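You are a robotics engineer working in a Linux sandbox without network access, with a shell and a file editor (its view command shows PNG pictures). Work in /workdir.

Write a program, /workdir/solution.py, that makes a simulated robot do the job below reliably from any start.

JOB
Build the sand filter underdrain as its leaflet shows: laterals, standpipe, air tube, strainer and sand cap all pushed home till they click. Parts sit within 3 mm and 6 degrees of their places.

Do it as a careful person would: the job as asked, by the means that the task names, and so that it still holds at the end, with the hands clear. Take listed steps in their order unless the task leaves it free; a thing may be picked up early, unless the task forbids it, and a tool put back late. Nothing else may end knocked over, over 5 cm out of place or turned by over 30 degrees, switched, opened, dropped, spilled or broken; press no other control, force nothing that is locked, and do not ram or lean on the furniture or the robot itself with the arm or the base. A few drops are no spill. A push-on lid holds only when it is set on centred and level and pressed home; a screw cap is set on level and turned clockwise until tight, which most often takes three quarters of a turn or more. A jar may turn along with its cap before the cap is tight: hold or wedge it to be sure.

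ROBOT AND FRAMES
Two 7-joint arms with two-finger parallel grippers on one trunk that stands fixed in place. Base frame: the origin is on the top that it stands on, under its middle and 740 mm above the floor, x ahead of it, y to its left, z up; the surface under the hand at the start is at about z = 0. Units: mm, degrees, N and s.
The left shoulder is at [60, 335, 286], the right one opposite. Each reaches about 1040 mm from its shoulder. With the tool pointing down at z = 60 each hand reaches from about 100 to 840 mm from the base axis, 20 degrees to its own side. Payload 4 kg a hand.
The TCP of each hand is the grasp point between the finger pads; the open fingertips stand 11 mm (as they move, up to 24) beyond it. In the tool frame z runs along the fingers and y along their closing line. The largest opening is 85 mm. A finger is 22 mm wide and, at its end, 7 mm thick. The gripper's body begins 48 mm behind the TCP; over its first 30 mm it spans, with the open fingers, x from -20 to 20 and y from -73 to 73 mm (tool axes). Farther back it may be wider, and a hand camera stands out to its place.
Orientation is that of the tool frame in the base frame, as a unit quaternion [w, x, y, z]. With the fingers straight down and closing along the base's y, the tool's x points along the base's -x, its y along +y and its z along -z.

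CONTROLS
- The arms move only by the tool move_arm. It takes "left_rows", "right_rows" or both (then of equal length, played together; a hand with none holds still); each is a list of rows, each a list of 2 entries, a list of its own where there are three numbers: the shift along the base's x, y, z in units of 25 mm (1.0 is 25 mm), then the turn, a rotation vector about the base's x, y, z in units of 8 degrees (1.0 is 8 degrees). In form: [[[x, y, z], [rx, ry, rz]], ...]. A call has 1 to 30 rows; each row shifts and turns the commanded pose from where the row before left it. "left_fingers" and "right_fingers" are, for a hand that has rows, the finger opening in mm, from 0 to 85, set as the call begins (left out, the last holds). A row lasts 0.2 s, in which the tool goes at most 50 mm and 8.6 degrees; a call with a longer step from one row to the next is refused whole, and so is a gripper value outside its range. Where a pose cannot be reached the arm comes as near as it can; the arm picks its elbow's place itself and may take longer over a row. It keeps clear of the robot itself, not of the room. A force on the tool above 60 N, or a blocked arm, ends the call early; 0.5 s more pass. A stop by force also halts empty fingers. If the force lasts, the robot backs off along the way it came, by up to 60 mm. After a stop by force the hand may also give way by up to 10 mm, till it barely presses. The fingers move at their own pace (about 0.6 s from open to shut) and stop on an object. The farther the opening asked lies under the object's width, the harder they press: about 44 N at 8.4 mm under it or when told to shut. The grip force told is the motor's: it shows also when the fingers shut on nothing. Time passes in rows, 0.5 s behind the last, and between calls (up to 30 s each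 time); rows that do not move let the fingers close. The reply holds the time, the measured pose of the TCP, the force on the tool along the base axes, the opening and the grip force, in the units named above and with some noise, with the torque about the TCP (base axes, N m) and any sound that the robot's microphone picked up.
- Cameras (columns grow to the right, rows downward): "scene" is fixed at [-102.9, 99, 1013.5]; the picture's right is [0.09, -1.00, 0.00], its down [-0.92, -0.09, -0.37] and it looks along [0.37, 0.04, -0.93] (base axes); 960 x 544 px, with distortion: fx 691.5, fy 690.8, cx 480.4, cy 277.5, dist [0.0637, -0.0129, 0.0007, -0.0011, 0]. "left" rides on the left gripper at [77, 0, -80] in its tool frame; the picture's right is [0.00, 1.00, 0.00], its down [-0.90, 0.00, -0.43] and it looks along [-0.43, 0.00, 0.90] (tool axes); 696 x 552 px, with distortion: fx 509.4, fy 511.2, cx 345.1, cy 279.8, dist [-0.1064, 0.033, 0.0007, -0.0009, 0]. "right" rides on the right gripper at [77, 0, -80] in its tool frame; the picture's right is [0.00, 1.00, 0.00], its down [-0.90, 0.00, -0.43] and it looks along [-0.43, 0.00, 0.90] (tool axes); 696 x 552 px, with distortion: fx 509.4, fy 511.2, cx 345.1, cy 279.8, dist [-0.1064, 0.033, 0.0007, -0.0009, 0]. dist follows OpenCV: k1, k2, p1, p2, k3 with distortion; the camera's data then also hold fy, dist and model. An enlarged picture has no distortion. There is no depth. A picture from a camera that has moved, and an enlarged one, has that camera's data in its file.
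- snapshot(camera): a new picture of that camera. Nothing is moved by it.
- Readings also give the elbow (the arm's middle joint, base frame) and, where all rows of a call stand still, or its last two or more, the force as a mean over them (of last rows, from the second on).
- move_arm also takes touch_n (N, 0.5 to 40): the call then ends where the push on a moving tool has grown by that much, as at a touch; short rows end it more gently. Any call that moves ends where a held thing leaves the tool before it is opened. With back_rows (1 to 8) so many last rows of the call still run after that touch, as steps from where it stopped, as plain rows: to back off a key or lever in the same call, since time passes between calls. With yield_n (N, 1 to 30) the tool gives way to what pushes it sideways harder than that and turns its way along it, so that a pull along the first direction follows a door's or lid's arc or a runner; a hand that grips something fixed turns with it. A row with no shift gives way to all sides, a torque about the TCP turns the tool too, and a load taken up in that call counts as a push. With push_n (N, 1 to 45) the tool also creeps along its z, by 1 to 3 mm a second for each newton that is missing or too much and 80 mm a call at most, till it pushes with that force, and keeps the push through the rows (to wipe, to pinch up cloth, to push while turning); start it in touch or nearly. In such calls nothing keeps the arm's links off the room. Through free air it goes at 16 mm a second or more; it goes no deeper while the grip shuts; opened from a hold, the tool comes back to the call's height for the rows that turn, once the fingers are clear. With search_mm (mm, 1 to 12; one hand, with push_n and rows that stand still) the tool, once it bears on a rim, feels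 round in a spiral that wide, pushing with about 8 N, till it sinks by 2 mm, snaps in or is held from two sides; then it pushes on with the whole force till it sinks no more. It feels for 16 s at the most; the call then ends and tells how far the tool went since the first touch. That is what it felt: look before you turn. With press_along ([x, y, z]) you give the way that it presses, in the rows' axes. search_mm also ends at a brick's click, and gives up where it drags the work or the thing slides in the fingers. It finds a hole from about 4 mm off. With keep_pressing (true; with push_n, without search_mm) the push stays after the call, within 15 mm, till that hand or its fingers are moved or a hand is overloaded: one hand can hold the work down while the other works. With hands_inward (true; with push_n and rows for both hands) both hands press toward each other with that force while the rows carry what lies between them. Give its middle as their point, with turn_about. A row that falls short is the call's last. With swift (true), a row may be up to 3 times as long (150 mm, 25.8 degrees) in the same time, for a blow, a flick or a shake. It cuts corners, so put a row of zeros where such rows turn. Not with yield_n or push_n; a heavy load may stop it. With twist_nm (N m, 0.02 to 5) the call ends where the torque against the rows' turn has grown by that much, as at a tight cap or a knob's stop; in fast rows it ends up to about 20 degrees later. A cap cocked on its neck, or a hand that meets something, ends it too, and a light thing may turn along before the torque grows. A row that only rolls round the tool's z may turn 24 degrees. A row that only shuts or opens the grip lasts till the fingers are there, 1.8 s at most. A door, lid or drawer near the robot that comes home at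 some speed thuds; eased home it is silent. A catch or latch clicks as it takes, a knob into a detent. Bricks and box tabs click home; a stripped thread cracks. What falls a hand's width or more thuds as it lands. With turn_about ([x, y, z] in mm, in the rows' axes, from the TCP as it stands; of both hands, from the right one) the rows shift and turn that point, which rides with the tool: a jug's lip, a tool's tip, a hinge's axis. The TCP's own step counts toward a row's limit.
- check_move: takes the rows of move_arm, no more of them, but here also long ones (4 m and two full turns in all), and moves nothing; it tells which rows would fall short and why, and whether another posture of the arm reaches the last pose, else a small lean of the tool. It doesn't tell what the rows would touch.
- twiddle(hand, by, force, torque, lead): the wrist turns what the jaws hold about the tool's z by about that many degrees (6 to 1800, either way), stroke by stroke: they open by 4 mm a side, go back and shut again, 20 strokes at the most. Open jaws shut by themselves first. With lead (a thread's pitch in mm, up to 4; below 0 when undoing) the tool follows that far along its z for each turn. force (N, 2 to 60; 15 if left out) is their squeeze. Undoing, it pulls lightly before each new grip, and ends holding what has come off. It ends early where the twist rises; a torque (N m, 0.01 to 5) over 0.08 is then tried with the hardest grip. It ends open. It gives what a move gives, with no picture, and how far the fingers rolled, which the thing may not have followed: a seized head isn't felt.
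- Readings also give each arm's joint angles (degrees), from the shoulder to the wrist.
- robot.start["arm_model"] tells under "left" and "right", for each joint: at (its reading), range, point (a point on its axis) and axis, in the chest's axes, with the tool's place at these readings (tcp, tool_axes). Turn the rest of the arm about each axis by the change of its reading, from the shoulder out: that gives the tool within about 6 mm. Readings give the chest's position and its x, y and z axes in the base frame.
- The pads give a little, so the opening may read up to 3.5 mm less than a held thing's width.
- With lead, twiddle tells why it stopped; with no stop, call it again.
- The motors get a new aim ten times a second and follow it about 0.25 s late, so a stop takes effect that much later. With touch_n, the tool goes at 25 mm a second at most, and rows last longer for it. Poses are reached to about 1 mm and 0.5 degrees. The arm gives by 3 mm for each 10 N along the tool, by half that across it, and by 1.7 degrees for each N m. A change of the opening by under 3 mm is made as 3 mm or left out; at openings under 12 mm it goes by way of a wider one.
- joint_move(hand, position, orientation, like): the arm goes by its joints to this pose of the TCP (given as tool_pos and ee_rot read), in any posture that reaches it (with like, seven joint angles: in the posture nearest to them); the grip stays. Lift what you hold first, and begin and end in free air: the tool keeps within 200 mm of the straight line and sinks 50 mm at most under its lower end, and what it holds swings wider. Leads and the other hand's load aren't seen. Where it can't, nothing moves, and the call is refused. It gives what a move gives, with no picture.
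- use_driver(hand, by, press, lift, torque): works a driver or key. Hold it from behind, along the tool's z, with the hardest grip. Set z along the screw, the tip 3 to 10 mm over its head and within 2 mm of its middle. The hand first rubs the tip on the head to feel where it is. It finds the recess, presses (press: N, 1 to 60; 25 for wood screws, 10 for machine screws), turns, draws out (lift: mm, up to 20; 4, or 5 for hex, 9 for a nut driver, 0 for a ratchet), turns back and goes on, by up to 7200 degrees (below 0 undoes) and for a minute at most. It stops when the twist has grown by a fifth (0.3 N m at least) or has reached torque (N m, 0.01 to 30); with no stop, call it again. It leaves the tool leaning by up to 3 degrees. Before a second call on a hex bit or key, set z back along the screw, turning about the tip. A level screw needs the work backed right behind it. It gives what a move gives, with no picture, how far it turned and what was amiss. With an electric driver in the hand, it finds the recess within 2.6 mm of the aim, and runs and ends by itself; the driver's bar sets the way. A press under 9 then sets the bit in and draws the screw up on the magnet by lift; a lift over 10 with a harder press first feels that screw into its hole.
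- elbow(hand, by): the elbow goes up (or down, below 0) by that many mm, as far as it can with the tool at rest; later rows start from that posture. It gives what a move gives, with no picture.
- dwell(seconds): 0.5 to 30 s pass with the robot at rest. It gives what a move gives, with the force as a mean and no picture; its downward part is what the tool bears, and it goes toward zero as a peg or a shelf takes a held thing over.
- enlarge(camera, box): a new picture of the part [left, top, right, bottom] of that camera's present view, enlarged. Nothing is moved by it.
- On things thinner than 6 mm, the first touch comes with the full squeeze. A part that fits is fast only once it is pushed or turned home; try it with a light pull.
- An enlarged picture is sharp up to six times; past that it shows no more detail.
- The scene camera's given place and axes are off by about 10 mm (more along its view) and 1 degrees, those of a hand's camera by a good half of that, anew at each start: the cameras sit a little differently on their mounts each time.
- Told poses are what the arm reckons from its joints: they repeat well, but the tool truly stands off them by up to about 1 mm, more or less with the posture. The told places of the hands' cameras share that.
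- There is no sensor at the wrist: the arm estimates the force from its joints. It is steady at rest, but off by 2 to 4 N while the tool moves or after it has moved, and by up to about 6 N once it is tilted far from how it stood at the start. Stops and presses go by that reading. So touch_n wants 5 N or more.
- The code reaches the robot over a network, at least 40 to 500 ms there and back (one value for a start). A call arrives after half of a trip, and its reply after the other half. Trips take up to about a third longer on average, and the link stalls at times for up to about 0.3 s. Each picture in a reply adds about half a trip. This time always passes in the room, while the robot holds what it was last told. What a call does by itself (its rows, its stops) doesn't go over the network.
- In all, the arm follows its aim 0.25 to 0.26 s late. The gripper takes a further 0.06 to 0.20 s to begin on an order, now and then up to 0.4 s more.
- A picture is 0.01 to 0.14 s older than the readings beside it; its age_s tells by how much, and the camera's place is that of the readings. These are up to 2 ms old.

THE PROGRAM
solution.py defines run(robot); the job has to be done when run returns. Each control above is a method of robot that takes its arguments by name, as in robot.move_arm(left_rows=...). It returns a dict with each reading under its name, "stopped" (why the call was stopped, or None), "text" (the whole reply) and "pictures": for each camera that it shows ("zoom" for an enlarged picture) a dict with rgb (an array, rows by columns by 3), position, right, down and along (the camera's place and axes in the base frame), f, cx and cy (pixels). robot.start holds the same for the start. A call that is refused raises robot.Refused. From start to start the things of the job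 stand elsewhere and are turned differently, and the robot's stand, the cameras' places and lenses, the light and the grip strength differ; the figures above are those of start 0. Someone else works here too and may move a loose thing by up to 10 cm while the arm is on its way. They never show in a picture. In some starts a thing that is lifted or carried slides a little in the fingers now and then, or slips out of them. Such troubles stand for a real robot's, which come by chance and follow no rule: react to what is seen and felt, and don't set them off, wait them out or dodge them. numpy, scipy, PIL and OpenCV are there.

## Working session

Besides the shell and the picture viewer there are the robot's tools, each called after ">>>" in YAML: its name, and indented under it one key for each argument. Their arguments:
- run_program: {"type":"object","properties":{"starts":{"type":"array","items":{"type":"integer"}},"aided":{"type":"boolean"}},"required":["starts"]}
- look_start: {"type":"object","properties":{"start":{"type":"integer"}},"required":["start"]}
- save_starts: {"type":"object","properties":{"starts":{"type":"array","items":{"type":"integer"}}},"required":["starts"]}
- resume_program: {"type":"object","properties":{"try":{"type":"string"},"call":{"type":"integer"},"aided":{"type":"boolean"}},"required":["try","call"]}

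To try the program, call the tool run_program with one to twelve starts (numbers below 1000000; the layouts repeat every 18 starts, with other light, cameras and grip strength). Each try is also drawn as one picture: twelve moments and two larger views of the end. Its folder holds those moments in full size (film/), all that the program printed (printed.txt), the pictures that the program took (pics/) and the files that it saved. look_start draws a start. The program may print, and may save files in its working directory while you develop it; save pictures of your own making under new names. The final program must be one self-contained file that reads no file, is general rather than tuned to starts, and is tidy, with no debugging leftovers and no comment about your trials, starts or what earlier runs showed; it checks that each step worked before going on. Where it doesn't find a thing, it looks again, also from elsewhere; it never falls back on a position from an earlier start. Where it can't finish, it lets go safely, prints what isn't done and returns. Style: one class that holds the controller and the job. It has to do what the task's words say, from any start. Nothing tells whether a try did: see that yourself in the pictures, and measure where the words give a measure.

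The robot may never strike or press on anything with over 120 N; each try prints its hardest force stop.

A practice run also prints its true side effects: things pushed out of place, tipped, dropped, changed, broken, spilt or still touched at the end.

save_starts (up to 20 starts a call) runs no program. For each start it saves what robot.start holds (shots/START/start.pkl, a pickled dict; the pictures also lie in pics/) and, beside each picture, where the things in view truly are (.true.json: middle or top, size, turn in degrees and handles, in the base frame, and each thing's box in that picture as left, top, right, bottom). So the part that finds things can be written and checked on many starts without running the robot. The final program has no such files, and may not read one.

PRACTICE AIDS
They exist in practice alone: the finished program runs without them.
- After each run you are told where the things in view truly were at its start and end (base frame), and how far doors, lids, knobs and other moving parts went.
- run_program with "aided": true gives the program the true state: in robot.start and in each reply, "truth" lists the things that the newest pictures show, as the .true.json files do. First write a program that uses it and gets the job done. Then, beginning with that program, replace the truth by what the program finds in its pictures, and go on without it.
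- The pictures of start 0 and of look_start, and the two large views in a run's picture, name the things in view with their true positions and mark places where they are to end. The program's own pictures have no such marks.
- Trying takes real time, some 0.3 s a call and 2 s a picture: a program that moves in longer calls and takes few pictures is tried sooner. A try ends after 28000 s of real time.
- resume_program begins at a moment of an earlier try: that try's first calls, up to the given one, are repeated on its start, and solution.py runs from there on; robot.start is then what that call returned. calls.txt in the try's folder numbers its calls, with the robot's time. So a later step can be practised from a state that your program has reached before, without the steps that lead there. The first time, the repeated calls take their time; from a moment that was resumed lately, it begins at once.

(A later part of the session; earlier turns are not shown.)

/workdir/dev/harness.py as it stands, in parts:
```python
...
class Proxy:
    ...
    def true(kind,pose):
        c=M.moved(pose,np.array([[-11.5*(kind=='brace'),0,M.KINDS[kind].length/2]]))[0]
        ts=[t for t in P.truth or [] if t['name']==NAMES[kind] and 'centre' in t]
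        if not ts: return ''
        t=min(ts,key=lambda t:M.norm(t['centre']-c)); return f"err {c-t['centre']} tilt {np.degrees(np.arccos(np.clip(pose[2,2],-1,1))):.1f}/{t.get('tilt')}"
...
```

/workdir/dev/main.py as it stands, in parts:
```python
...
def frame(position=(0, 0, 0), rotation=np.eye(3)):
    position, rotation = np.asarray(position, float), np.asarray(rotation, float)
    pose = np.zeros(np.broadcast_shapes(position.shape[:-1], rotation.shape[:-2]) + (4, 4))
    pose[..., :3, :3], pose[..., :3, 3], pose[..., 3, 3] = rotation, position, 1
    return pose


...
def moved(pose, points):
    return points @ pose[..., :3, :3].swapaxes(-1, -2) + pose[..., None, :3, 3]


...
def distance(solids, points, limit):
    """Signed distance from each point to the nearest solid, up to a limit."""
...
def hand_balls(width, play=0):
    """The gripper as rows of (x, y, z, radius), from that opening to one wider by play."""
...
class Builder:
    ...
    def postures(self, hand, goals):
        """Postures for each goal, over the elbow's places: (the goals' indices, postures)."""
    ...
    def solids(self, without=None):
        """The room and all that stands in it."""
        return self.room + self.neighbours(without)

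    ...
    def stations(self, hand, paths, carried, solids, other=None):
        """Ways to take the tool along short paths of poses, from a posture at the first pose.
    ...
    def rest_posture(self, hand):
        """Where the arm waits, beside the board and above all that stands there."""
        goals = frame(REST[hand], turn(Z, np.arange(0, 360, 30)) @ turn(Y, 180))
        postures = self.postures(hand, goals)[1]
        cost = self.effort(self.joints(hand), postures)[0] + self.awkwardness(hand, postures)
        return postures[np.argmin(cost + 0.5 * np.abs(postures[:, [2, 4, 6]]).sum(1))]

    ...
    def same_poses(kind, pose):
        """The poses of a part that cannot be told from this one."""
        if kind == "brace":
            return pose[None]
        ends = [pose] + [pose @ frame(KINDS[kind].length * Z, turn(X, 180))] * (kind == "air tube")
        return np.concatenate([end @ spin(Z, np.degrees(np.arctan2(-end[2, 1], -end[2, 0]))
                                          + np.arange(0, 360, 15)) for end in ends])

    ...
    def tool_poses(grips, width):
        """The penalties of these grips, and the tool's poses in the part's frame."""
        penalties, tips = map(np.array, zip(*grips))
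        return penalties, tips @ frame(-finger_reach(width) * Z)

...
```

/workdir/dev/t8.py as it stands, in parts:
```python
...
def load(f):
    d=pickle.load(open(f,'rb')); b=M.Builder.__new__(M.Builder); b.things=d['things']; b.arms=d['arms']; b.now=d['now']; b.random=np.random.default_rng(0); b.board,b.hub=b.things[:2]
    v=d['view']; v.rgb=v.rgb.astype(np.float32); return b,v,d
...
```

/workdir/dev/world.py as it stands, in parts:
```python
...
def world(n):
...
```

View /workdir/pics/m0.png

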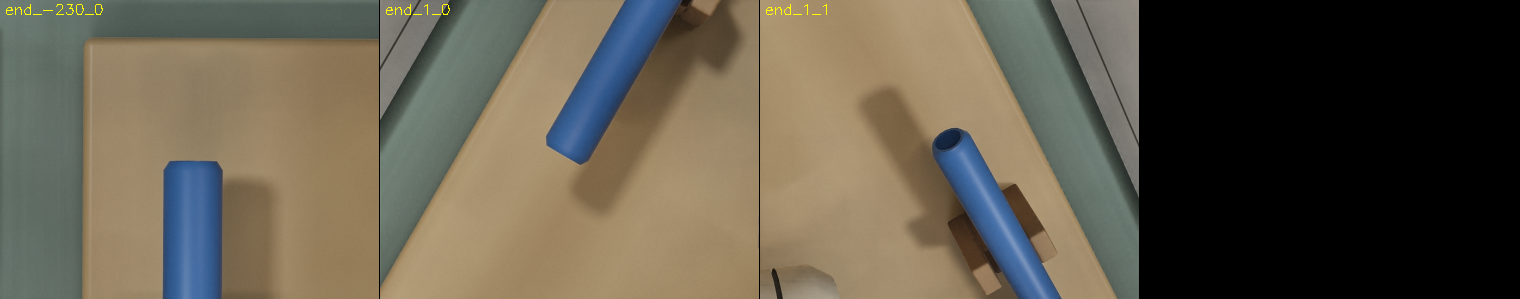

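```bash
cd /workdir; python3 - <<'E'
import cv2,numpy as np
a=cv2.imread('runs/021_start2/end_-230_0.png'); b=cv2.imread('runs/021_start2/end_1_0.png'); print(a.shape)
s=a.shape[1]/380
ca=(193*s,161*s); cb=((568-380)*s,155*s)
def crop(i,c,ang):
    M=cv2.getRotationMatrix2D(c,ang,4); M[:,2]+=(300-c[0],150-c[1]); return cv2.warpAffine(i,M,(600,400),flags=cv2.INTER_CUBIC)
cv2.imwrite('pics/m0.png',np.hstack([crop(a,ca,0),crop(b,cb,210)]))
E
sed -n 1,40p runs/021_start2/log.txt | cut -c1-200 | grep -A6 -B6 TROUBLE
```

```text
(549, 696, 3)
 635  945.6   seat [0.81] d [ 0.4  0.1 -0.6  0.   0.1 -0.1] err [-0.3  1.1 -0.9] tilt 0.2/0
 651  962.6   drive air tube v right CLICK end -0.0/11 str 38 : 17.1/-1(0.5,0) 14.5/-1(0.7,1) 1.1/9(0.4,2) 0.1/11(0.2,3) 0.1/-2(0.3,4)
 653  965.4 ==== next_move
 658  975.8   track 0.91 0.59 0.59 0.82 0.83 0.76 0.98 hub [271.8  63.7   9. ] lost []
 658  975.8 fit_part brace
 658  975.8 grasp brace left cost 140 lean 50 q[ 91  54 -25  83  49  83  26]
 664  987.2 TROUBLE the left arm finds no free way
 664  987.2 recover
 666  992.0 ==== next_move
 671  998.3   track 0.91 0.61 0.81 0.81 0.79 0.96 hub [270.9  63.    9. ] lost []
 671  998.3 fit_part brace
 671  998.3 grasp brace left cost 142 lean 50 q[ 91  54 -25  83  49  83  26]
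 681 1011.9   settle brace 0.83 1.00 [ 155.3 -118.7    9.2] [-0.  0.  1.] err [0.  0.2 0.3] tilt 0.5/0
```

View /workdir/pics/m0.png

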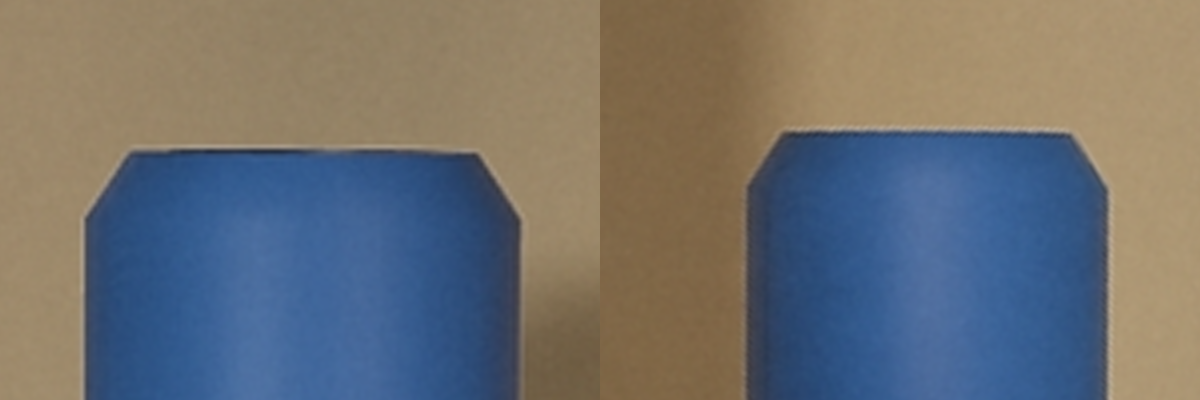

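```bash
cd /workdir/dev; cat world.py fake.py p2.py p4.py; cat lay.py | head -30
```

```text
from fake import *
import time
NAMES={'tube brace':'brace','diffuser basket':'basket','air strainer':'strainer','sand cap':'cap'}
FOUND=pickle.load(open('/workdir/dev/found.pkl','rb'))
def world(n):
    r=Fake(n); b=Builder(r); tr=truth(n)
    H=np.array([*[t for t in tr if 'hub' in t['name']][0]['centre'][:2],9.])
    b.put(b.board,frame(H+(20,0,0))); b.put(b.hub,frame(H))
    for i in range(6): b.things[2+i].pose=frame(H+(-108+52*i,180,18),turn(X,-90))
    b.things[8].pose=frame(H+(-120,-282,22),turn(Y,90)); b.things[9].pose=frame(H+(169,-292,18),turn(X,-90))
    for th in b.things[10:]:
        t=[t for t in tr if NAMES.get(t['name'])==th.kind]
        t=t[0] if t else dict(centre=H+((-120,-150,6) if th.kind=='brace' else (0,-200,25)),yaw=30,tilt=0)
        L=KINDS[th.kind].length
        th.pose=frame(t['centre'],turn(Z,t['yaw']+(-90 if t['tilt']==90 else 180))@turn(Y,t['tilt'] if t['tilt']==90 else 0))@frame((11.5*(th.kind=='brace'),0,-L/2))
        if 0<t['tilt']<90: th.pose[2,3]=9
    for h in OTHER: r.setq(h,b.rest_posture(h))
    b.now=r.reply()
    return r,b
"""kinematic stand-in for the robot, for planner tests"""
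import pickle, json, glob, numpy as np, copy
import main as M
from main import *
np.set_printoptions(precision=1, suppress=True, linewidth=170)
def truth(s):
    d={}
    for f in sorted(glob.glob(f'/workdir/shots/{s}/pics/*.true.json')):
        for t in json.load(open(f))['things']:
            d.setdefault((t['name'],tuple(t['centre'])),t)
    return list(d.values())
class Fake:
    class Refused(Exception): pass
    def __init__(s,n):
        s.start=pickle.load(open(f'/workdir/shots/{n}/start.pkl','rb')); s.state={k:v for k,v in s.start.items() if k!='pictures'}
        s.k=Builder(s); s.t=0; s.calls=0
    def setq(s,h,q):
        T=s.k.forward(h,np.array([q],float))[0][0]
        s.state[h+'_joint angles']=list(q); s.state[h+'_tool_pos']=T[:3,3].tolist(); s.state[h+'_ee_rot']=np.roll(Rotation.from_matrix(T[:3,:3]).as_quat(),1).tolist()
    def reply(s):
        s.calls+=1; s.state['stopped']=None; s.state['time_s']=s.t; s.k.now=dict(s.state); return dict(s.state)
    def joint_move(s,hand,position,orientation,like):
        s.t+=0.9+np.abs(np.array(like)-s.state[hand+'_joint angles']).max()/20; s.setq(hand,like); return s.reply()
    def dwell(s,seconds): s.t+=seconds; return s.reply()
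    def move_arm(s,**kw):
        for h in OTHER:
            if h+'_fingers' in kw: s.state[h+'_width']=kw[h+'_fingers']
            q=np.array(s.state[h+'_joint angles'],float); T=s.k.forward(h,q[None])[0][0]
            for sh,r in kw.get(h+'_rows',[]):
                T=frame(T[:3,3]+25*np.array(sh),Rotation.from_rotvec(8*np.array(r),degrees=True).as_matrix()@T[:3,:3]); q=s.k.follow(h,q[None],T[None])[0][0]; s.t+=0.2
            s.setq(h,q)
        s.t+=0.7; return s.reply()
from world import *
import sys
def dry(n,weak):
    r,b=world(n); log=[]
    def grasp(thing,way):
        b.take_turn(way,KINDS[thing.kind].width+14); thing.origin=way.pose
        b.slide(way.hand,way.pose@way.grip); b.set_fingers(way.hand,KINDS[thing.kind].width)
        b.arms[way.hand].load,thing.grip,thing.pose=thing,inv(way.grip),None; b.slide(way.hand,frame(50*Z)@b.tool(way.hand))
        log.append(f"{thing.kind[:5]}:{way.hand[0]}{np.degrees(np.arcsin(-way.grip[2,2])):.0f}/{way.cost:.0f}")
    def drive(hand,home,axis,depth,limit):
        b.slide(hand,home); st=b.strength(hand,b.joints(hand)[None],axis[None])[0]; th=b.arms[hand].load
        if not th: log.append(f"p:{hand[0]}{np.degrees(np.arcsin(np.clip(-b.tool(hand)[:3,2]@axis,-1,1))):.0f}")
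        log[-1]+=(f">{np.degrees(np.arctan2(axis[1],axis[0]))%360:.0f}" if axis[2]<.5 else '')+f"({min(st,99):.0f})"+('WEAK' if axis[2]<.5 and limit<20 else '')
        b.clicked=not th or (not weak and limit>20); return 0,50
    pd=b.put_down
    def put_down(hand,g,p):
        th=b.arms[hand].load; pd(hand,g,p); log[-1]+=f">P{(th.pose-b.hub.pose)[:2,3].round().astype(int)}"
    b.grasp,b.drive,b.put_down=grasp,drive,put_down
    b.measure_grip=b.measure_seat=lambda *a:None; b.snapshot=lambda h:None
    b.look_over=lambda h:(b.rest(OTHER[h]),b.aim_camera(h,np.array(VIEWPOINTS[0][0]),560,(0,20,-20),SLANTS))
    rt=b.route
    def route(hand,goal):
        try: return rt(hand,goal)
        except Trouble:
            import traceback; ends=np.array([b.joints(hand),goal]); g=b.gaps(hand,ends,b.carried_balls(hand),b.solids())
            print('NOWAY',[f.name for f in traceback.extract_stack()[-5:-1]],hand,ends.round(),g.min(1),g.argmin(1),b.forward(hand,ends)[0][:,:3,3],b.forward(hand,ends)[0][:,:3,2],'other',b.joints(OTHER[hand]).round(),b.tool(OTHER[hand])[:3,3])
            print(b.gaps(hand,np.linspace(*ends,20),b.carried_balls(hand),b.solids()).min(1)); raise
    b.route=route
    t0=time.time()
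    for _ in range(35):
        if not b.pending(): break
        try: b.next_move()
        except Trouble as e: log.append("TROUBLE "+str(e)); pickle.dump({k:v for k,v in b.__dict__.items() if not callable(v) and k!='robot'},open(f'/tmp/tr{n}.pkl','wb')); b.setbacks+=2; b.shunned+=[b.chosen]; assert b.setbacks<7
        else: b.setbacks,b.shunned=0,[]
    print(n,f'sim {r.t:.0f} cpu {time.time()-t0:.0f}',' '.join(log),flush=True)
for n in map(int,sys.argv[2:]): dry(n,int(sys.argv[1]))
from world import *
r,b=world(14); b.__dict__.update(pickle.load(open('/tmp/tr14.pkl','rb')))
th=[t for t in b.parts if t.kind=='basket'][0]; sh=KINDS['basket']; print([t for t in truth(14) if 'basket' in t['name']][0])
pen,grips=b.tool_poses([*sh.grips,*sh.turning_grips],sh.width); starts=b.same_poses(th.kind,th.pose); balls=hand_balls(sh.width,14); S=b.solids(th)
for g in grips[2:]:
    out=[]
    for T in starts[[0,1,-1]]@g:
        gaps=distance(S,moved(T,balls[:,:3]),balls[:,3]+20)-balls[:,3]; j=np.argmin([distance([s],moved(T,balls[gaps.argmin(),:3][None]),100)[0] for s in S])
        o=f'{gaps.min():5.1f} b{balls[gaps.argmin(),2]:4.0f} s{j:2d}'
        for h in OTHER:
            q=b.postures(h,T[None])[1]; o+=f' {h[0]}{len(q)}:'+(f'{b.gaps(h,q,balls[balls[:,3]>20],S,b.rest_posture(OTHER[h])).min(1).max():4.0f}' if len(q) else '    ')
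        out.append(o)
    print((starts[0]@g)[:3,2].round(1),(starts[0]@g)[:3,0].round(1),' | '.join(out))
from fake import *
for s in range(18):
    tr=truth(s); H=np.array([t for t in tr if 'hub' in t['name']][0]['centre'])
    out=[]
    for nm in ('brace','basket','strainer','sand cap'):
        t=[t for t in tr if nm in t['name']]
        if not t: out.append(nm+' ?'); continue
        t=t[0]; d=np.array(t['centre'])-H
        out.append(f"{nm[-6:]} ({d[0]:5.0f},{d[1]:5.0f},z{t['centre'][2]:3.0f}) y{t['yaw']:5.0f} t{t['tilt']:3.0f}")
    print(f'{s:2d}',H[:2].astype(int),' | '.join(out))
```

```bash
cd /workdir; python3 - <<'E'
import json,glob
for s in range(18):
    T={}
    for f in glob.glob(f'shots/{s}/pics/*.true.json'):
        for t in json.load(open(f))['things']: T[t['name']]=t
    h=T.get('underdrain hub',{}).get('centre')
    print(s,'hub',h and h[:2],' | '.join(f"{n.split()[-1]} {[int(x) for x in T[n]['centre']]} y{T[n]['yaw']:.0f} t{T[n]['tilt']}" if n in T else n.split()[-1]+' ?' for n in('tube brace','diffuser basket','air strainer','sand cap')))
E
```

```text
0 hub [320.0, 110.0] brace [208, 89, 15] y-62 t0 | basket [434, -24, 34] y149 t0 | strainer [484, 167, 17] y-103 t90 | cap [213, 190, 18] y-81 t0
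1 hub [320.0, 60.0] brace [452, -2, 15] y3 t0 | basket [197, -20, 34] y-77 t0 | strainer [318, -154, 17] y-168 t90 | cap [205, 158, 18] y143 t0
2 hub [270.0, 60.0] brace [163, -125, 15] y69 t0 | basket [144, 11, 34] y-167 t0 | strainer [98, 80, 8] y135 t90 | cap [391, -145, 18] y54 t0
3 hub [320.0, 60.0] brace [414, -52, 15] y-17 t0 | basket [257, -147, 34] y69 t0 | strainer [184, 95, 17] y-140 t90 | cap [232, -64, 18] y40 t0
4 hub [270.0, 110.0] brace [153, 127, 15] y-12 t0 | basket [372, 127, 34] y-105 t0 | strainer [317, 33, 17] y19 t90 | cap [118, 19, 16] y71 t22
5 hub [270.0, 60.0] brace [136, 70, 15] y112 t0 | basket [136, -8, 34] y103 t0 | strainer [167, 138, 17] y-153 t90 | cap [242, -129, 18] y66 t0
6 hub [320.0, 60.0] brace [215, 178, 15] y94 t0 | basket [112, -70, 25] y-103 t90 | strainer [398, -79, 17] y151 t90 | cap [184, 61, 18] y114 t0
7 hub [270.0, 110.0] brace ? | basket ? | strainer [356, 108, 17] y-152 t90 | cap [368, 24, 18] y-35 t0
8 hub [270.0, 110.0] brace [134, 142, 15] y154 t0 | basket [204, -6, 34] y113 t0 | strainer [142, 217, 17] y-77 t90 | cap [391, 56, 18] y-26 t0
9 hub [270.0, 110.0] brace [391, -4, 15] y20 t0 | basket [156, 19, 34] y-25 t0 | strainer [403, 214, 17] y-103 t90 | cap [259, -9, 18] y110 t0
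10 hub [320.0, 110.0] brace [171, 81, 14] y-154 t28 | basket [238, -4, 34] y106 t0 | strainer [490, 254, 17] y91 t90 | cap [441, -32, 18] y-161 t0
11 hub [320.0, 60.0] brace [233, -68, 15] y-146 t0 | basket [289, -156, 34] y10 t0 | strainer [479, 209, 17] y53 t90 | cap [227, 39, 18] y-117 t0
12 hub [270.0, 110.0] brace [405, 184, 15] y-29 t0 | basket [222, 4, 34] y171 t0 | strainer [245, -69, 17] y51 t90 | cap [137, -33, 18] y-9 t0
13 hub [270.0, 110.0] brace [198, -24, 15] y-115 t0 | basket [381, 38, 34] y117 t0 | strainer [140, 155, 17] y150 t90 | cap [210, -111, 18] y85 t0
14 hub [270.0, 110.0] brace [399, 2, 15] y179 t0 | basket [67, 101, 25] y-81 t90 | strainer [162, 183, 17] y106 t90 | cap [286, 14, 18] y8 t0
15 hub [320.0, 60.0] brace [429, -20, 15] y145 t0 | basket [435, -111, 34] y79 t0 | strainer [230, -50, 17] y96 t90 | cap [213, -103, 18] y-30 t0
16 hub [270.0, 110.0] brace [133, 86, 15] y106 t0 | basket [404, 219, 34] y24 t0 | strainer [221, -46, 17] y164 t90 | cap [320, 20, 18] y55 t0
17 hub [320.0, 60.0] brace [187, -3, 15] y109 t0 | basket [410, -121, 34] y-94 t0 | strainer [255, -103, 17] y-11 t90 | cap [167, -88, 16] y-137 t21
```

```bash
cd /workdir; ls runs/020_start4/dbg runs/020_start5/dbg | grep state | tr '\n' ' '; grep -v "settle lateral" runs/020_start4/log.txt | sed -n 8,40p | cut -c1-170; cat dev/t8.py
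```

```text
state_0041.pkl state_0078.pkl state_0104.pkl state_0136.pkl state_0148.pkl state_0158.pkl state_0168.pkl state_0178.pkl state_0188.pkl state_0047.pkl state_0072.pkl state_0081.pkl state_0089.pkl state_0097.pkl state_0105.pkl   41   82.2   calib right [270.4 109.8   8.8] [0.85, 0.83, 0.83, 0.83] err [ 0.3 -0.3 -0.2] tilt 0.1/0
  41   82.2 ==== next_move
  45   89.7   track 0.88 0.86 hub [270.1 110.    9. ] lost ['lateral', 'lateral', 'lateral', 'lateral', 'lateral', 'lateral', 'standpipe', 'air tube', 'brace', 'basket', 
  52   89.7   settle standpipe 0.82 0.97 [ 149.5 -171.3   30.8] [ 1. -0.  0.] err [-0.5  0.4 -0.1] tilt 90.0/90
  53   89.7   settle air tube 0.94 1.00 [ 438.1 -182.4   26.6] [0. 1. 0.] err [-0.8 -0.4 -0.1] tilt 89.9/90
  54   89.7   settle brace 0.85 1.00 [154.5 139.1   8.8] [ 0. -0.  1.] err [-0.9  0.8 -0.2] tilt 0.1/0
  55   89.7   settle basket 0.87 1.00 [371.7 126.7   8.8] [ 0. -0.  1.] err [-0.3 -0.3 -0.2] tilt 0.1/0
  56   89.7   settle strainer 0.87 1.00 [304.1  29.5  16.9] [1.  0.2 0. ] err [-0.3 -0.3 -0. ] tilt 89.5/90
  57   89.7   settle cap 0.89 0.98 [119.9  18.7   6. ] [-0.4  0.   0.9] err [-1.5 -0.3 -1.6] tilt 21.7/22
  57   89.7 park brace
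  57   89.7 grasp brace right cost 20 lean 90 q[  78   36    0   97    0   47 -150]
  63  111.1   settle brace 0.83 1.00 [155.5 138.9   8.7] [ 0. -0.  1.] err [ 0.1  0.6 -0.4] tilt 0.3/0
  69  120.0   lifted w 40.8
  69  120.0 put_down right .. ..
  74  126.9   grip [0.84, 0.84] d [-0.3 -0.7 -0.3  0.1 -0.2  0.3] err [1.4 0.9 0.2] tilt 0.2/0
  78  134.9 ==== next_move
  83  140.9   track 0.71 0.69 0.72 0.75 0.97 0.78 0.86 0.82 0.97 hub [269.9 109.8   9. ] lost []
  83  140.9 park basket
  83  140.9 grasp basket right cost -45 lean 50 q[ 30  51   0  81 -43  67 -52]
  90  156.0   settle basket 0.88 1.00 [372.8 126.2   9.2] [0. 0. 1.] err [ 0.8 -0.8  0.2] tilt 0.1/0
  96  164.7   lifted w 52.8
  96  164.7 put_down right .. ..
 100  170.0   grip [0.9, 0.89] d [-0.1  0.7 -0.   0.  -0.  -0. ] err [ 0.6 -0.6 -0. ] tilt 0.3/0
 104  177.1 ==== next_move
 108  183.6   track 0.88 0.84 0.68 0.64 0.61 0.70 0.66 0.68 0.75 0.97 0.76 0.76 0.84 0.96 hub [270.1 109.7   9. ] lost []
 108  183.6 park strainer
 108  183.6 grasp strainer left cost -12 lean 45 q[ 11  58 -24  77 -10  80 140]
 121  209.4   settle strainer 0.83 1.00 [302.7  31.3  17.7] [1.  0.2 0. ] err [-1.7  0.4  0.7] tilt 89.7/90
 127  218.4   lifted w 15.6
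 127  218.4 put_down left .. ..
 132  228.7   grip [0.91, 0.91] d [-1.6  0.4 -0.2 -0.1 -0.5  0.1] err [-0.6 -1.   0.2] tilt 0.5/1
 136  235.9 ==== next_move
 146  242.6   track 0.83 0.96 0.93 0.87 0.75 0.99 hub [268.3 110.2   9. ] lost []
import pickle,sys,glob,numpy as np,cv2
import main as M
np.set_printoptions(precision=2,suppress=True,linewidth=200)
def load(f):
    d=pickle.load(open(f,'rb')); b=M.Builder.__new__(M.Builder); b.things=d['things']; b.arms=d['arms']; b.now=d['now']; b.random=np.random.default_rng(0); b.board,b.hub=b.things[:2]
    v=d['view']; v.rgb=v.rgb.astype(np.float32); return b,v,d
if __name__=='__main__':
  for f in ['../runs/018_start3/dbg/0138.pkl','../runs/018_start3/dbg/0181.pkl']:
    b,v,d=load(f)
    fit=b.fit(v,M.KINDS['hub'],M.frame(23*M.Z)@b.hub.pose,(3,3,3,1,1,2)); fit=b.fit(v,M.KINDS['hub'],fit.pose,(3,3,3,1,1,2)); print(fit.share,fit.pose[:3,3])
    tube=fit.pose@M.KINDS['air tube'].seats[0]
    eye=b.eye(v)[:3,3]
    for z in (22,30,40,50):
        c=M.moved(tube,np.array([[0,0,z]]))[0]; side=M.unit(np.cross(tube[:3,2],c-eye)); s=np.arange(-7,7.01,0.05)
        prof=0
        for dz in (-2,-1,0,1,2):
            px=b.project(v,c+dz*tube[:3,2]+s[:,None]*side).astype(np.float32); prof=prof+cv2.remap(v.rgb,px[None],None,cv2.INTER_CUBIC)[0]/5
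        g=np.linalg.norm(np.gradient(cv2.GaussianBlur(prof[:,None],None,3)[:,0],axis=0),axis=1)
        l=s[np.argmax(g*(s<-2.5)*(s>-5.5))]; r=s[np.argmax(g*(s>2.5)*(s<5.5))]
        print(z,'dist',round(np.linalg.norm(c-eye)),l.round(2),r.round(2),'w',(r-l).round(2),prof[::20].mean(1).round().astype(int))
```

```bash
cd /workdir/dev; cat > p6.py <<'E'
from world import *
import sys
def state(f,n):
    r,b=world(n); st=pickle.load(open(f,'rb'))['b']; b.__dict__.update(st)
    for t in b.things:
        if t.seat is not None and t.kind!='hub': t.seat=min(M.KINDS[t.kind].seats,key=lambda s:np.abs(s-t.seat).sum())
    return r,b
def why(b,th,grips,play=14):
    sh=KINDS[th.kind]; pen,G=b.tool_poses(grips,sh.width); starts=b.same_poses(th.kind,th.pose); balls=hand_balls(sh.width,play); S=b.solids(th)
    for g in G:
        T=starts@g; T=T[(np.abs(T[:,2,1])<.75)&(T[:,2,2]<.1)]
        if not len(T): continue
        P=np.stack([T@frame(-70*Z),T@frame(-30*Z),T,frame(50*Z)@T],1)
        gaps=distance(S,moved(P,balls[:,:3]),balls[:,3]+20)-balls[:,3]; m=gaps.min((1,2)); k=m.argmax(); st,bl=np.unravel_index(gaps[k].argmin(),gaps[k].shape)
        j=np.argmin([distance([s],moved(P[k,st],balls[bl,:3][None]),100)[0] for s in S])
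        o=f'best {m[k]:5.1f} n{(m>.5).sum()} stage{st} ball{balls[bl].round()} s{j}'
        for h in OTHER:
            i,q=b.postures(h,T[m>.5]) if (m>.5).any() else ([],[])
            o+=f' {h[0]}{len(q)}:'+(f'{b.gaps(h,q,balls[balls[:,3]>20],S,b.rest_posture(OTHER[h])).min(1).max():4.0f}' if len(q) else '    ')
            o+=f'/{len(b.stations(h,P,balls,S,b.rest_posture(OTHER[h]))[0])}'
        print(T[k,:3,2].round(1),T[k,:3,0].round(1),o)
if __name__=='__main__':
    r,b=state('../runs/020_start4/dbg/state_0148.pkl',4); th=b.things[-1]; print(th.pose); sh=KINDS['cap']
    why(b,th,[*sh.grips,*sh.turning_grips])
    r,b=state('../runs/020_start5/dbg/state_0072.pkl',5); th=b.things[-4]; print(th.pose); sh=KINDS['brace']
    why(b,th,[*sh.grips,*sh.turning_grips])
E
python3 p6.py
```

```text
[[  0.9  -0.   -0.4 117.4]
 [  0.    1.    0.   19.7]
 [  0.4  -0.    0.9   6. ]
 [  0.    0.    0.    1. ]]
[ 0.4 -0.  -0.9] [0.2 1.  0.1] best -29.4 n0 stage2 ball[  0. -22. -84.  25.] s3 l0:    /0 r0:    /0
[ 0.3 -0.3 -0.9] [ 0.4  0.9 -0.2] best -13.5 n0 stage2 ball[ -42.    0. -102.   28.] s3 l0:    /0 r0:    /0
[-0.2  0.1 -1. ] [ 0.9 -0.2 -0.2] best   1.1 n2 stage2 ball[  8. -30.  20.   4.] s14 l44:   2/0 r44:   2/0
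[-0.9  0.  -0.4] [-0.4  0.   0.9] best -19.9 n0 stage2 ball[ -42.    0. -102.   28.] s14 l0:    /0 r0:    /0
[-1.   0.   0.1] [ 0.1 -0.   1. ] best -65.0 n0 stage0 ball[ -42.    0. -102.   28.] s0 l0:    /0 r0:    /0
[-0.7 -0.2 -0.7] [-0.7 -0.1  0.7] best  -6.4 n0 stage2 ball[ -8. -30.  20.   4.] s14 l0:    /0 r0:    /0
[-0.2 -0.3 -0.9] [-0.9 -0.4  0.4] best  -2.2 n0 stage2 ball[-8. 30. 20.  4.] s0 l0:    /0 r0:    /0
[-0.9  0.  -0.4] [ 0.4 -0.  -0.9] best -45.5 n0 stage2 ball[  82.    0. -101.   25.] s0 l0:    /0 r0:    /0
[-1.   0.   0.1] [-0.1  0.  -1. ] best -101.9 n0 stage0 ball[  82.    0. -101.   25.] s0 l0:    /0 r0:    /0
[-0.7  0.  -0.7] [ 0.7 -0.  -0.7] best  -7.5 n0 stage2 ball[  0.  54. -58.  14.] s53 l0:    /0 r0:    /0
[-0.2 -0.3 -0.9] [ 0.9  0.4 -0.4] best  -2.2 n0 stage2 ball[  8. -30.  20.   4.] s0 l0:    /0 r0:    /0
[[ -0.9   0.4   0.  122.9]
 [ -0.4  -0.9   0.   62.9]
 [  0.    0.    1.    7.2]
 [  0.    0.    0.    1. ]]
[ 0.6  0.2 -0.8] [0.7 0.3 0.6] best -65.0 n0 stage0 ball[   0.    0. -160.   46.] s4 l0:    /0 r0:    /0
[ 0.6  0.2 -0.8] [-0.7 -0.3 -0.6] best -65.0 n0 stage0 ball[   0.    0. -160.   46.] s4 l0:    /0 r0:    /0
[ 0.6  0.  -0.8] [0.8 0.  0.6] best -24.2 n0 stage1 ball[  0.  54. -58.  14.] s3 l0:    /0 r0:    /0
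[ 0.6  0.  -0.8] [-0.8 -0.  -0.6] best -30.4 n0 stage2 ball[  58.  -26. -155.   31.] s3 l0:    /0 r0:    /0
[ 0.5  0.4 -0.8] [0.6 0.5 0.6] best -35.9 n0 stage1 ball[ -42.    0. -102.   28.] s3 l0:    /0 r0:    /0
[ 0.5  0.4 -0.8] [-0.6 -0.5 -0.6] best -35.4 n0 stage2 ball[   0.    0. -125.   46.] s3 l0:    /0 r0:    /0
[ 0.6 -0.2 -0.8] [ 0.7 -0.2  0.6] best -17.0 n0 stage2 ball[  0.  54. -80.  17.] s3 l0:    /0 r0:    /0
[ 0.6 -0.2 -0.8] [-0.7  0.2 -0.6] best -17.0 n0 stage2 ball[  0. -54. -80.  17.] s3 l0:    /0 r0:    /0
[ 0.3  0.6 -0.8] [0.4 0.7 0.6] best -35.2 n0 stage2 ball[   0.    0. -125.   46.] s3 l0:    /0 r0:    /0
[ 0.3  0.6 -0.8] [-0.4 -0.7 -0.6] best -35.2 n0 stage2 ball[   0.    0. -125.   46.] s3 l0:    /0 r0:    /0
[-0.3 -0.6 -0.8] [-0.3 -0.7  0.6] best   0.3 n0 stage2 ball[ -8. -31.  20.   4.] s14 l0:    /0 r0:    /0
[-0.3 -0.6 -0.8] [ 0.3  0.7 -0.6] best   0.3 n0 stage2 ball[ 8. 31. 20.  4.] s14 l0:    /0 r0:    /0
[-0.6  0.2 -0.8] [-0.7  0.2  0.6] best -14.2 n0 stage2 ball[ -8. -46. -26.  11.] s50 l0:    /0 r0:    /0
[-0.6  0.2 -0.8] [ 0.7 -0.2 -0.6] best -22.9 n0 stage2 ball[  82.    0. -101.   25.] s22 l0:    /0 r0:    /0
[-0. -0. -1.] [ 0.9  0.4 -0. ] best -10.4 n0 stage2 ball[ -8.  46. -26.  11.] s50 l0:    /0 r0:    /0
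[-0. -0. -1.] [-0.9 -0.4  0. ] best -10.8 n0 stage2 ball[  82.    0. -101.   25.] s3 l0:    /0 r0:    /0
[-0. -0. -1.] [ 0.6  0.8 -0. ] best  -4.3 n0 stage2 ball[ -42.    0. -102.   28.] s3 l0:    /0 r0:    /0
[-0. -0. -1.] [-0.6 -0.8  0. ] best -11.0 n0 stage2 ball[  82.    0. -101.   25.] s3 l0:    /0 r0:    /0
[-0. -0. -1.] [ 1.  -0.1 -0. ] best  -9.9 n0 stage2 ball[  8.  46. -26.  11.] s50 l0:    /0 r0:    /0
[-0. -0. -1.] [-1.   0.1  0. ] best  -9.9 n0 stage2 ball[ -8. -46. -26.  11.] s50 l0:    /0 r0:    /0
```

```bash
cd /workdir; grep -E "holding|STOP|drive lat|drive PRESS|seat|press|insert" runs/020_start0/log.txt | sed -n 1,62p | cut -c1-260 | grep -v "^ *[0-9]* *[0-9.]* *insert" | tail -42
```

```text
 336  539.5   holding F [ -4.3 -11.5  38.2] at [320.3 111.5 102.6] [ 0.  0. -1.] planned [320.3 110.9 103. ]
 338  540.6   seat [0.77] d [ 0.3 -0.9 -0.5 -0.1  0.1 -0.1] err [-0.3 -1.  -0.5] tilt 0.2/0
 342  545.7   seat [0.81] d [ 0.3 -0.3  0.7  0.3  0.1  0.1] err [-0.  -1.4  0.2] tilt 0.3/0
 362  567.2   drive lateral 270 left CLICK end -2.5/26 str 53 : 15.0/2(0.4,2) 12.5/2(0.4,2) -0.1/4(0.8,2) -0.1/8(0.8,2) -0.2/13(0.7,1) -0.4/18(0.9,2) -1.1/19(0.8,2) -1.3/24(0.9,2) -2.5/26(1.1,2) -2.5/2(1.1,4)
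 365  571.5   STOP move_arm stopped in row 2 (right hand): the held thing left the tool at [320.7 112.  102.3]
 404  648.9   holding F [-5.7 -8.8 38.4] at [319.9 113.  102.7] [ 0. -0. -1.] planned [319.8 111.8 103. ]
 406  650.0   seat [0.8] d [ 0.8 -0.2 -1.1 -0.   0.1  0. ] err [-0.5 -1.4 -1.1] tilt 0.1/0
 411  655.8   seat [0.82] d [ 0.4 -0.2 -0.   0.   0.  -0.3] err [-0.  -1.6 -1.1] tilt 0.2/0
 430  676.2   drive lateral 209 left CLICK end -1.0/29 str 53 : 16.6/1(0.7,2) 14.2/1(0.7,1) 12.0/1(0.3,1) 1.0/7(0.1,1) 1.0/10(0.3,2) 0.9/14(0.3,3) 0.8/18(0.3,4) 0.5/24(0.2,5) 0.3/27(0.2,7) -0.9/29(0.5,6) -1.0/3(0.6,2)
 473  754.9   holding F [ -6.  -11.2  38.1] at [320.6 113.  102.6] [ 0.  0. -1.] planned [320.9 112.7 103. ]
 475  756.1   seat [0.6] d [ 1.   0.1  0.1 -0.  -0.1  0.2] err [-0.1 -1.2  0.1] tilt 0.1/0
 480  761.8   seat [0.75] d [ 0.4 -0.1  0.2  0.1  0.2 -0.1] err [ 0.4 -1.2  0.3] tilt 0.1/0
 500  783.4   drive lateral 330 left CLICK end -1.8/33 str 46 : 14.9/-1(0.2,1) 12.1/-1(0.6,1) 1.1/8(1.0,2) 1.0/14(1.0,4) 0.9/19(1.0,3) 0.5/25(0.9,5) -0.2/29(0.9,5) -0.2/32(0.9,5) -1.7/33(1.3,5) -1.7/-3(1.4,4)
 503  787.7   STOP move_arm stopped in row 3 (right hand): the held thing left the tool at [319.4 114.2 102.7]
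 536  850.4   holding F [-3.8 -8.8 37.2] at [325.2 104.  104.5] [-0.1  0.5 -0.9] planned [323.1 103.4 105.4]
 537  851.3   STOP dwell stopped (right hand): the force on the tool passed its limit at 60 N (the readings are from after the stop) at [324.2 103.2 105.2]
 538  851.3   seat [0.96] d [ 0.3 -0.5 -0.  -0.   0.   0. ] err [-0.6 -0.9 -0. ] tilt 0.0/0
 543  857.2   seat [0.71] d [ 0.2 -0.4  0.3 -0.1 -0.3 -0.5] err [-0.5 -1.3  0.2] tilt 0.4/0
 561  876.7   drive lateral 149 left silent end -10.2/4 str 46 : 14.8/0(0.9,1) 12.0/-1(0.7,1) 1.5/4(0.3,2) 0.8/8(0.8,2) 0.6/11(0.9,2) -4.5/5(0.5,4) -4.8/9(0.4,3) -10.2/4(0.5,3) -10.0/-1(0.9,3)
 578  898.8 press lateral
 597  939.2   holding F [-10.1   4.2  38.8] at [330.6 108.2 102.3] [ 0.  0. -1.] planned [331.5 108.7 103. ]
 599  940.4   seat [0.92] d [ 1.7  1.2 -1.3 -0.1 -0.1  0.2] err [ 1.2  0.9 -1.3] tilt 0.2/0
 614  958.3   drive PRESS 149 right CLICK end -0.1/19 str 47 : 2.2/0(0.7,1) 1.7/4(1.0,1) 1.4/7(0.6,3) 1.1/10(0.4,3) 0.6/14(0.8,3) 0.4/17(0.5,3) -0.1/19(1.3,4) 0.0/1(0.7,2)
 646 1015.7   seat [0.75] d [ 0.3 -0.3 -0.7 -0.2 -0.1 -0.1] err [ 0.2 -0.1 -0.7] tilt 0.2/0
 651 1021.4   seat [0.66] d [ 0.3  0.1  0.3 -0.   0.1 -0.1] err [ 0.5 -0.  -0.4] tilt 0.3/0
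 701 1091.9   seat [0.82] d [ 0.5  0.4 -1.   0.   0.1  0.3] err [ 0.8  0.4 -1. ] tilt 0.1/0
 706 1097.8   seat [0.84] d [-0.1  0.2  0.1  0.1  0.1 -0.1] err [ 0.6  0.6 -0.9] tilt 0.2/0
 749 1162.9   seat [0.75] d [ 0.6 -0.2  0.   0.1  0.  -1.6] err [0.5 0.3 0. ] tilt 0.1/0
 754 1169.0   seat [0.83] d [ 0.3  0.2  0.2  0.  -0.   0.1] err [0.8 0.6 0.2] tilt 0.1/0
 816 1255.4   seat [0.76] d [-0.  -1.2 -0.2  0.  -0.   0.1] err [-0.2 -1.1 -0.2] tilt 0.0/0
 821 1261.3   seat [0.74] d [-0.1 -0.6  2.  -0.  -0.1 -0.3] err [-0.1 -1.8  1.8] tilt 0.1/0
 877 1333.6   seat [0.79] d [ 1.5  1.2 -0.3 -0.  -0.   0.3] err [ 0.7  0.2 -0.3] tilt 0.0/0
 881 1338.5   seat [0.71] d [-0.  -0.2  0.3 -0.  -0.   0. ] err [ 0.8 -0.1  0. ] tilt 0.1/0
 913 1373.9 press strainer
 917 1379.7   seat [0.79] d [ 0.8  0.3 -0.1  0.  -0.1  0.1] err [ 0.8  0.3 -0.1] tilt 0.1/0
 940 1405.7   drive PRESS v right silent end 1.4/53 str 8800 : 2.2/4(0.4,2) 2.2/8(0.5,2) 2.1/13(0.5,3) 2.2/15(0.6,2) 2.1/20(0.5,3) 1.7/23(0.3,2) 1.7/27(0.7,1) 1.6/30(0.5,1) 1.7/34(0.2,1) 1.6/37(0.7,2) 1.5/41(0.1,1) 1.5/45(0.6,1) 1.5/48(0.4,1) 1.5/50(0.4,1) 1.4
 945 1412.3 press strainer
 949 1417.5   seat [0.79] d [ 0.8  0.   0.   0.  -0.1  0.1] err [1.  0.4 0. ] tilt 0.1/0
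 973 1444.7   drive PRESS v right silent end 1.2/53 str 6467 : 2.0/-1(0.4,2) 1.9/4(0.2,2) 1.8/7(0.3,1) 1.8/12(0.3,2) 1.7/16(0.6,1) 1.7/20(0.4,2) 1.6/23(0.5,1) 1.5/28(0.1,2) 1.5/31(0.3,2) 1.4/36(0.5,3) 1.4/38(0.4,3) 1.3/43(0.4,3) 1.3/45(0.6,3) 1.3/48(0.4,3) 1.2
 978 1451.3 press strainer
 982 1456.6   seat [0.79] d [ 0.3 -0.1 -0.1 -0.  -0.   0. ] err [ 0.6  0.2 -0.1] tilt 0.0/0
1006 1483.8   drive PRESS v right silent end 1.1/51 str 8697 : 2.1/2(0.6,1) 2.1/6(0.4,1) 2.0/8(0.2,1) 2.0/13(0.4,3) 1.9/16(0.2,3) 1.7/21(0.8,4) 1.6/24(0.5,3) 1.5/29(0.6,2) 1.5/32(0.3,3) 1.5/34(0.5,3) 1.5/39(0.4,3) 1.4/43(0.5,3) 1.4/45(0.2,3) 1.4/46(0.4,3) 1.1/
```

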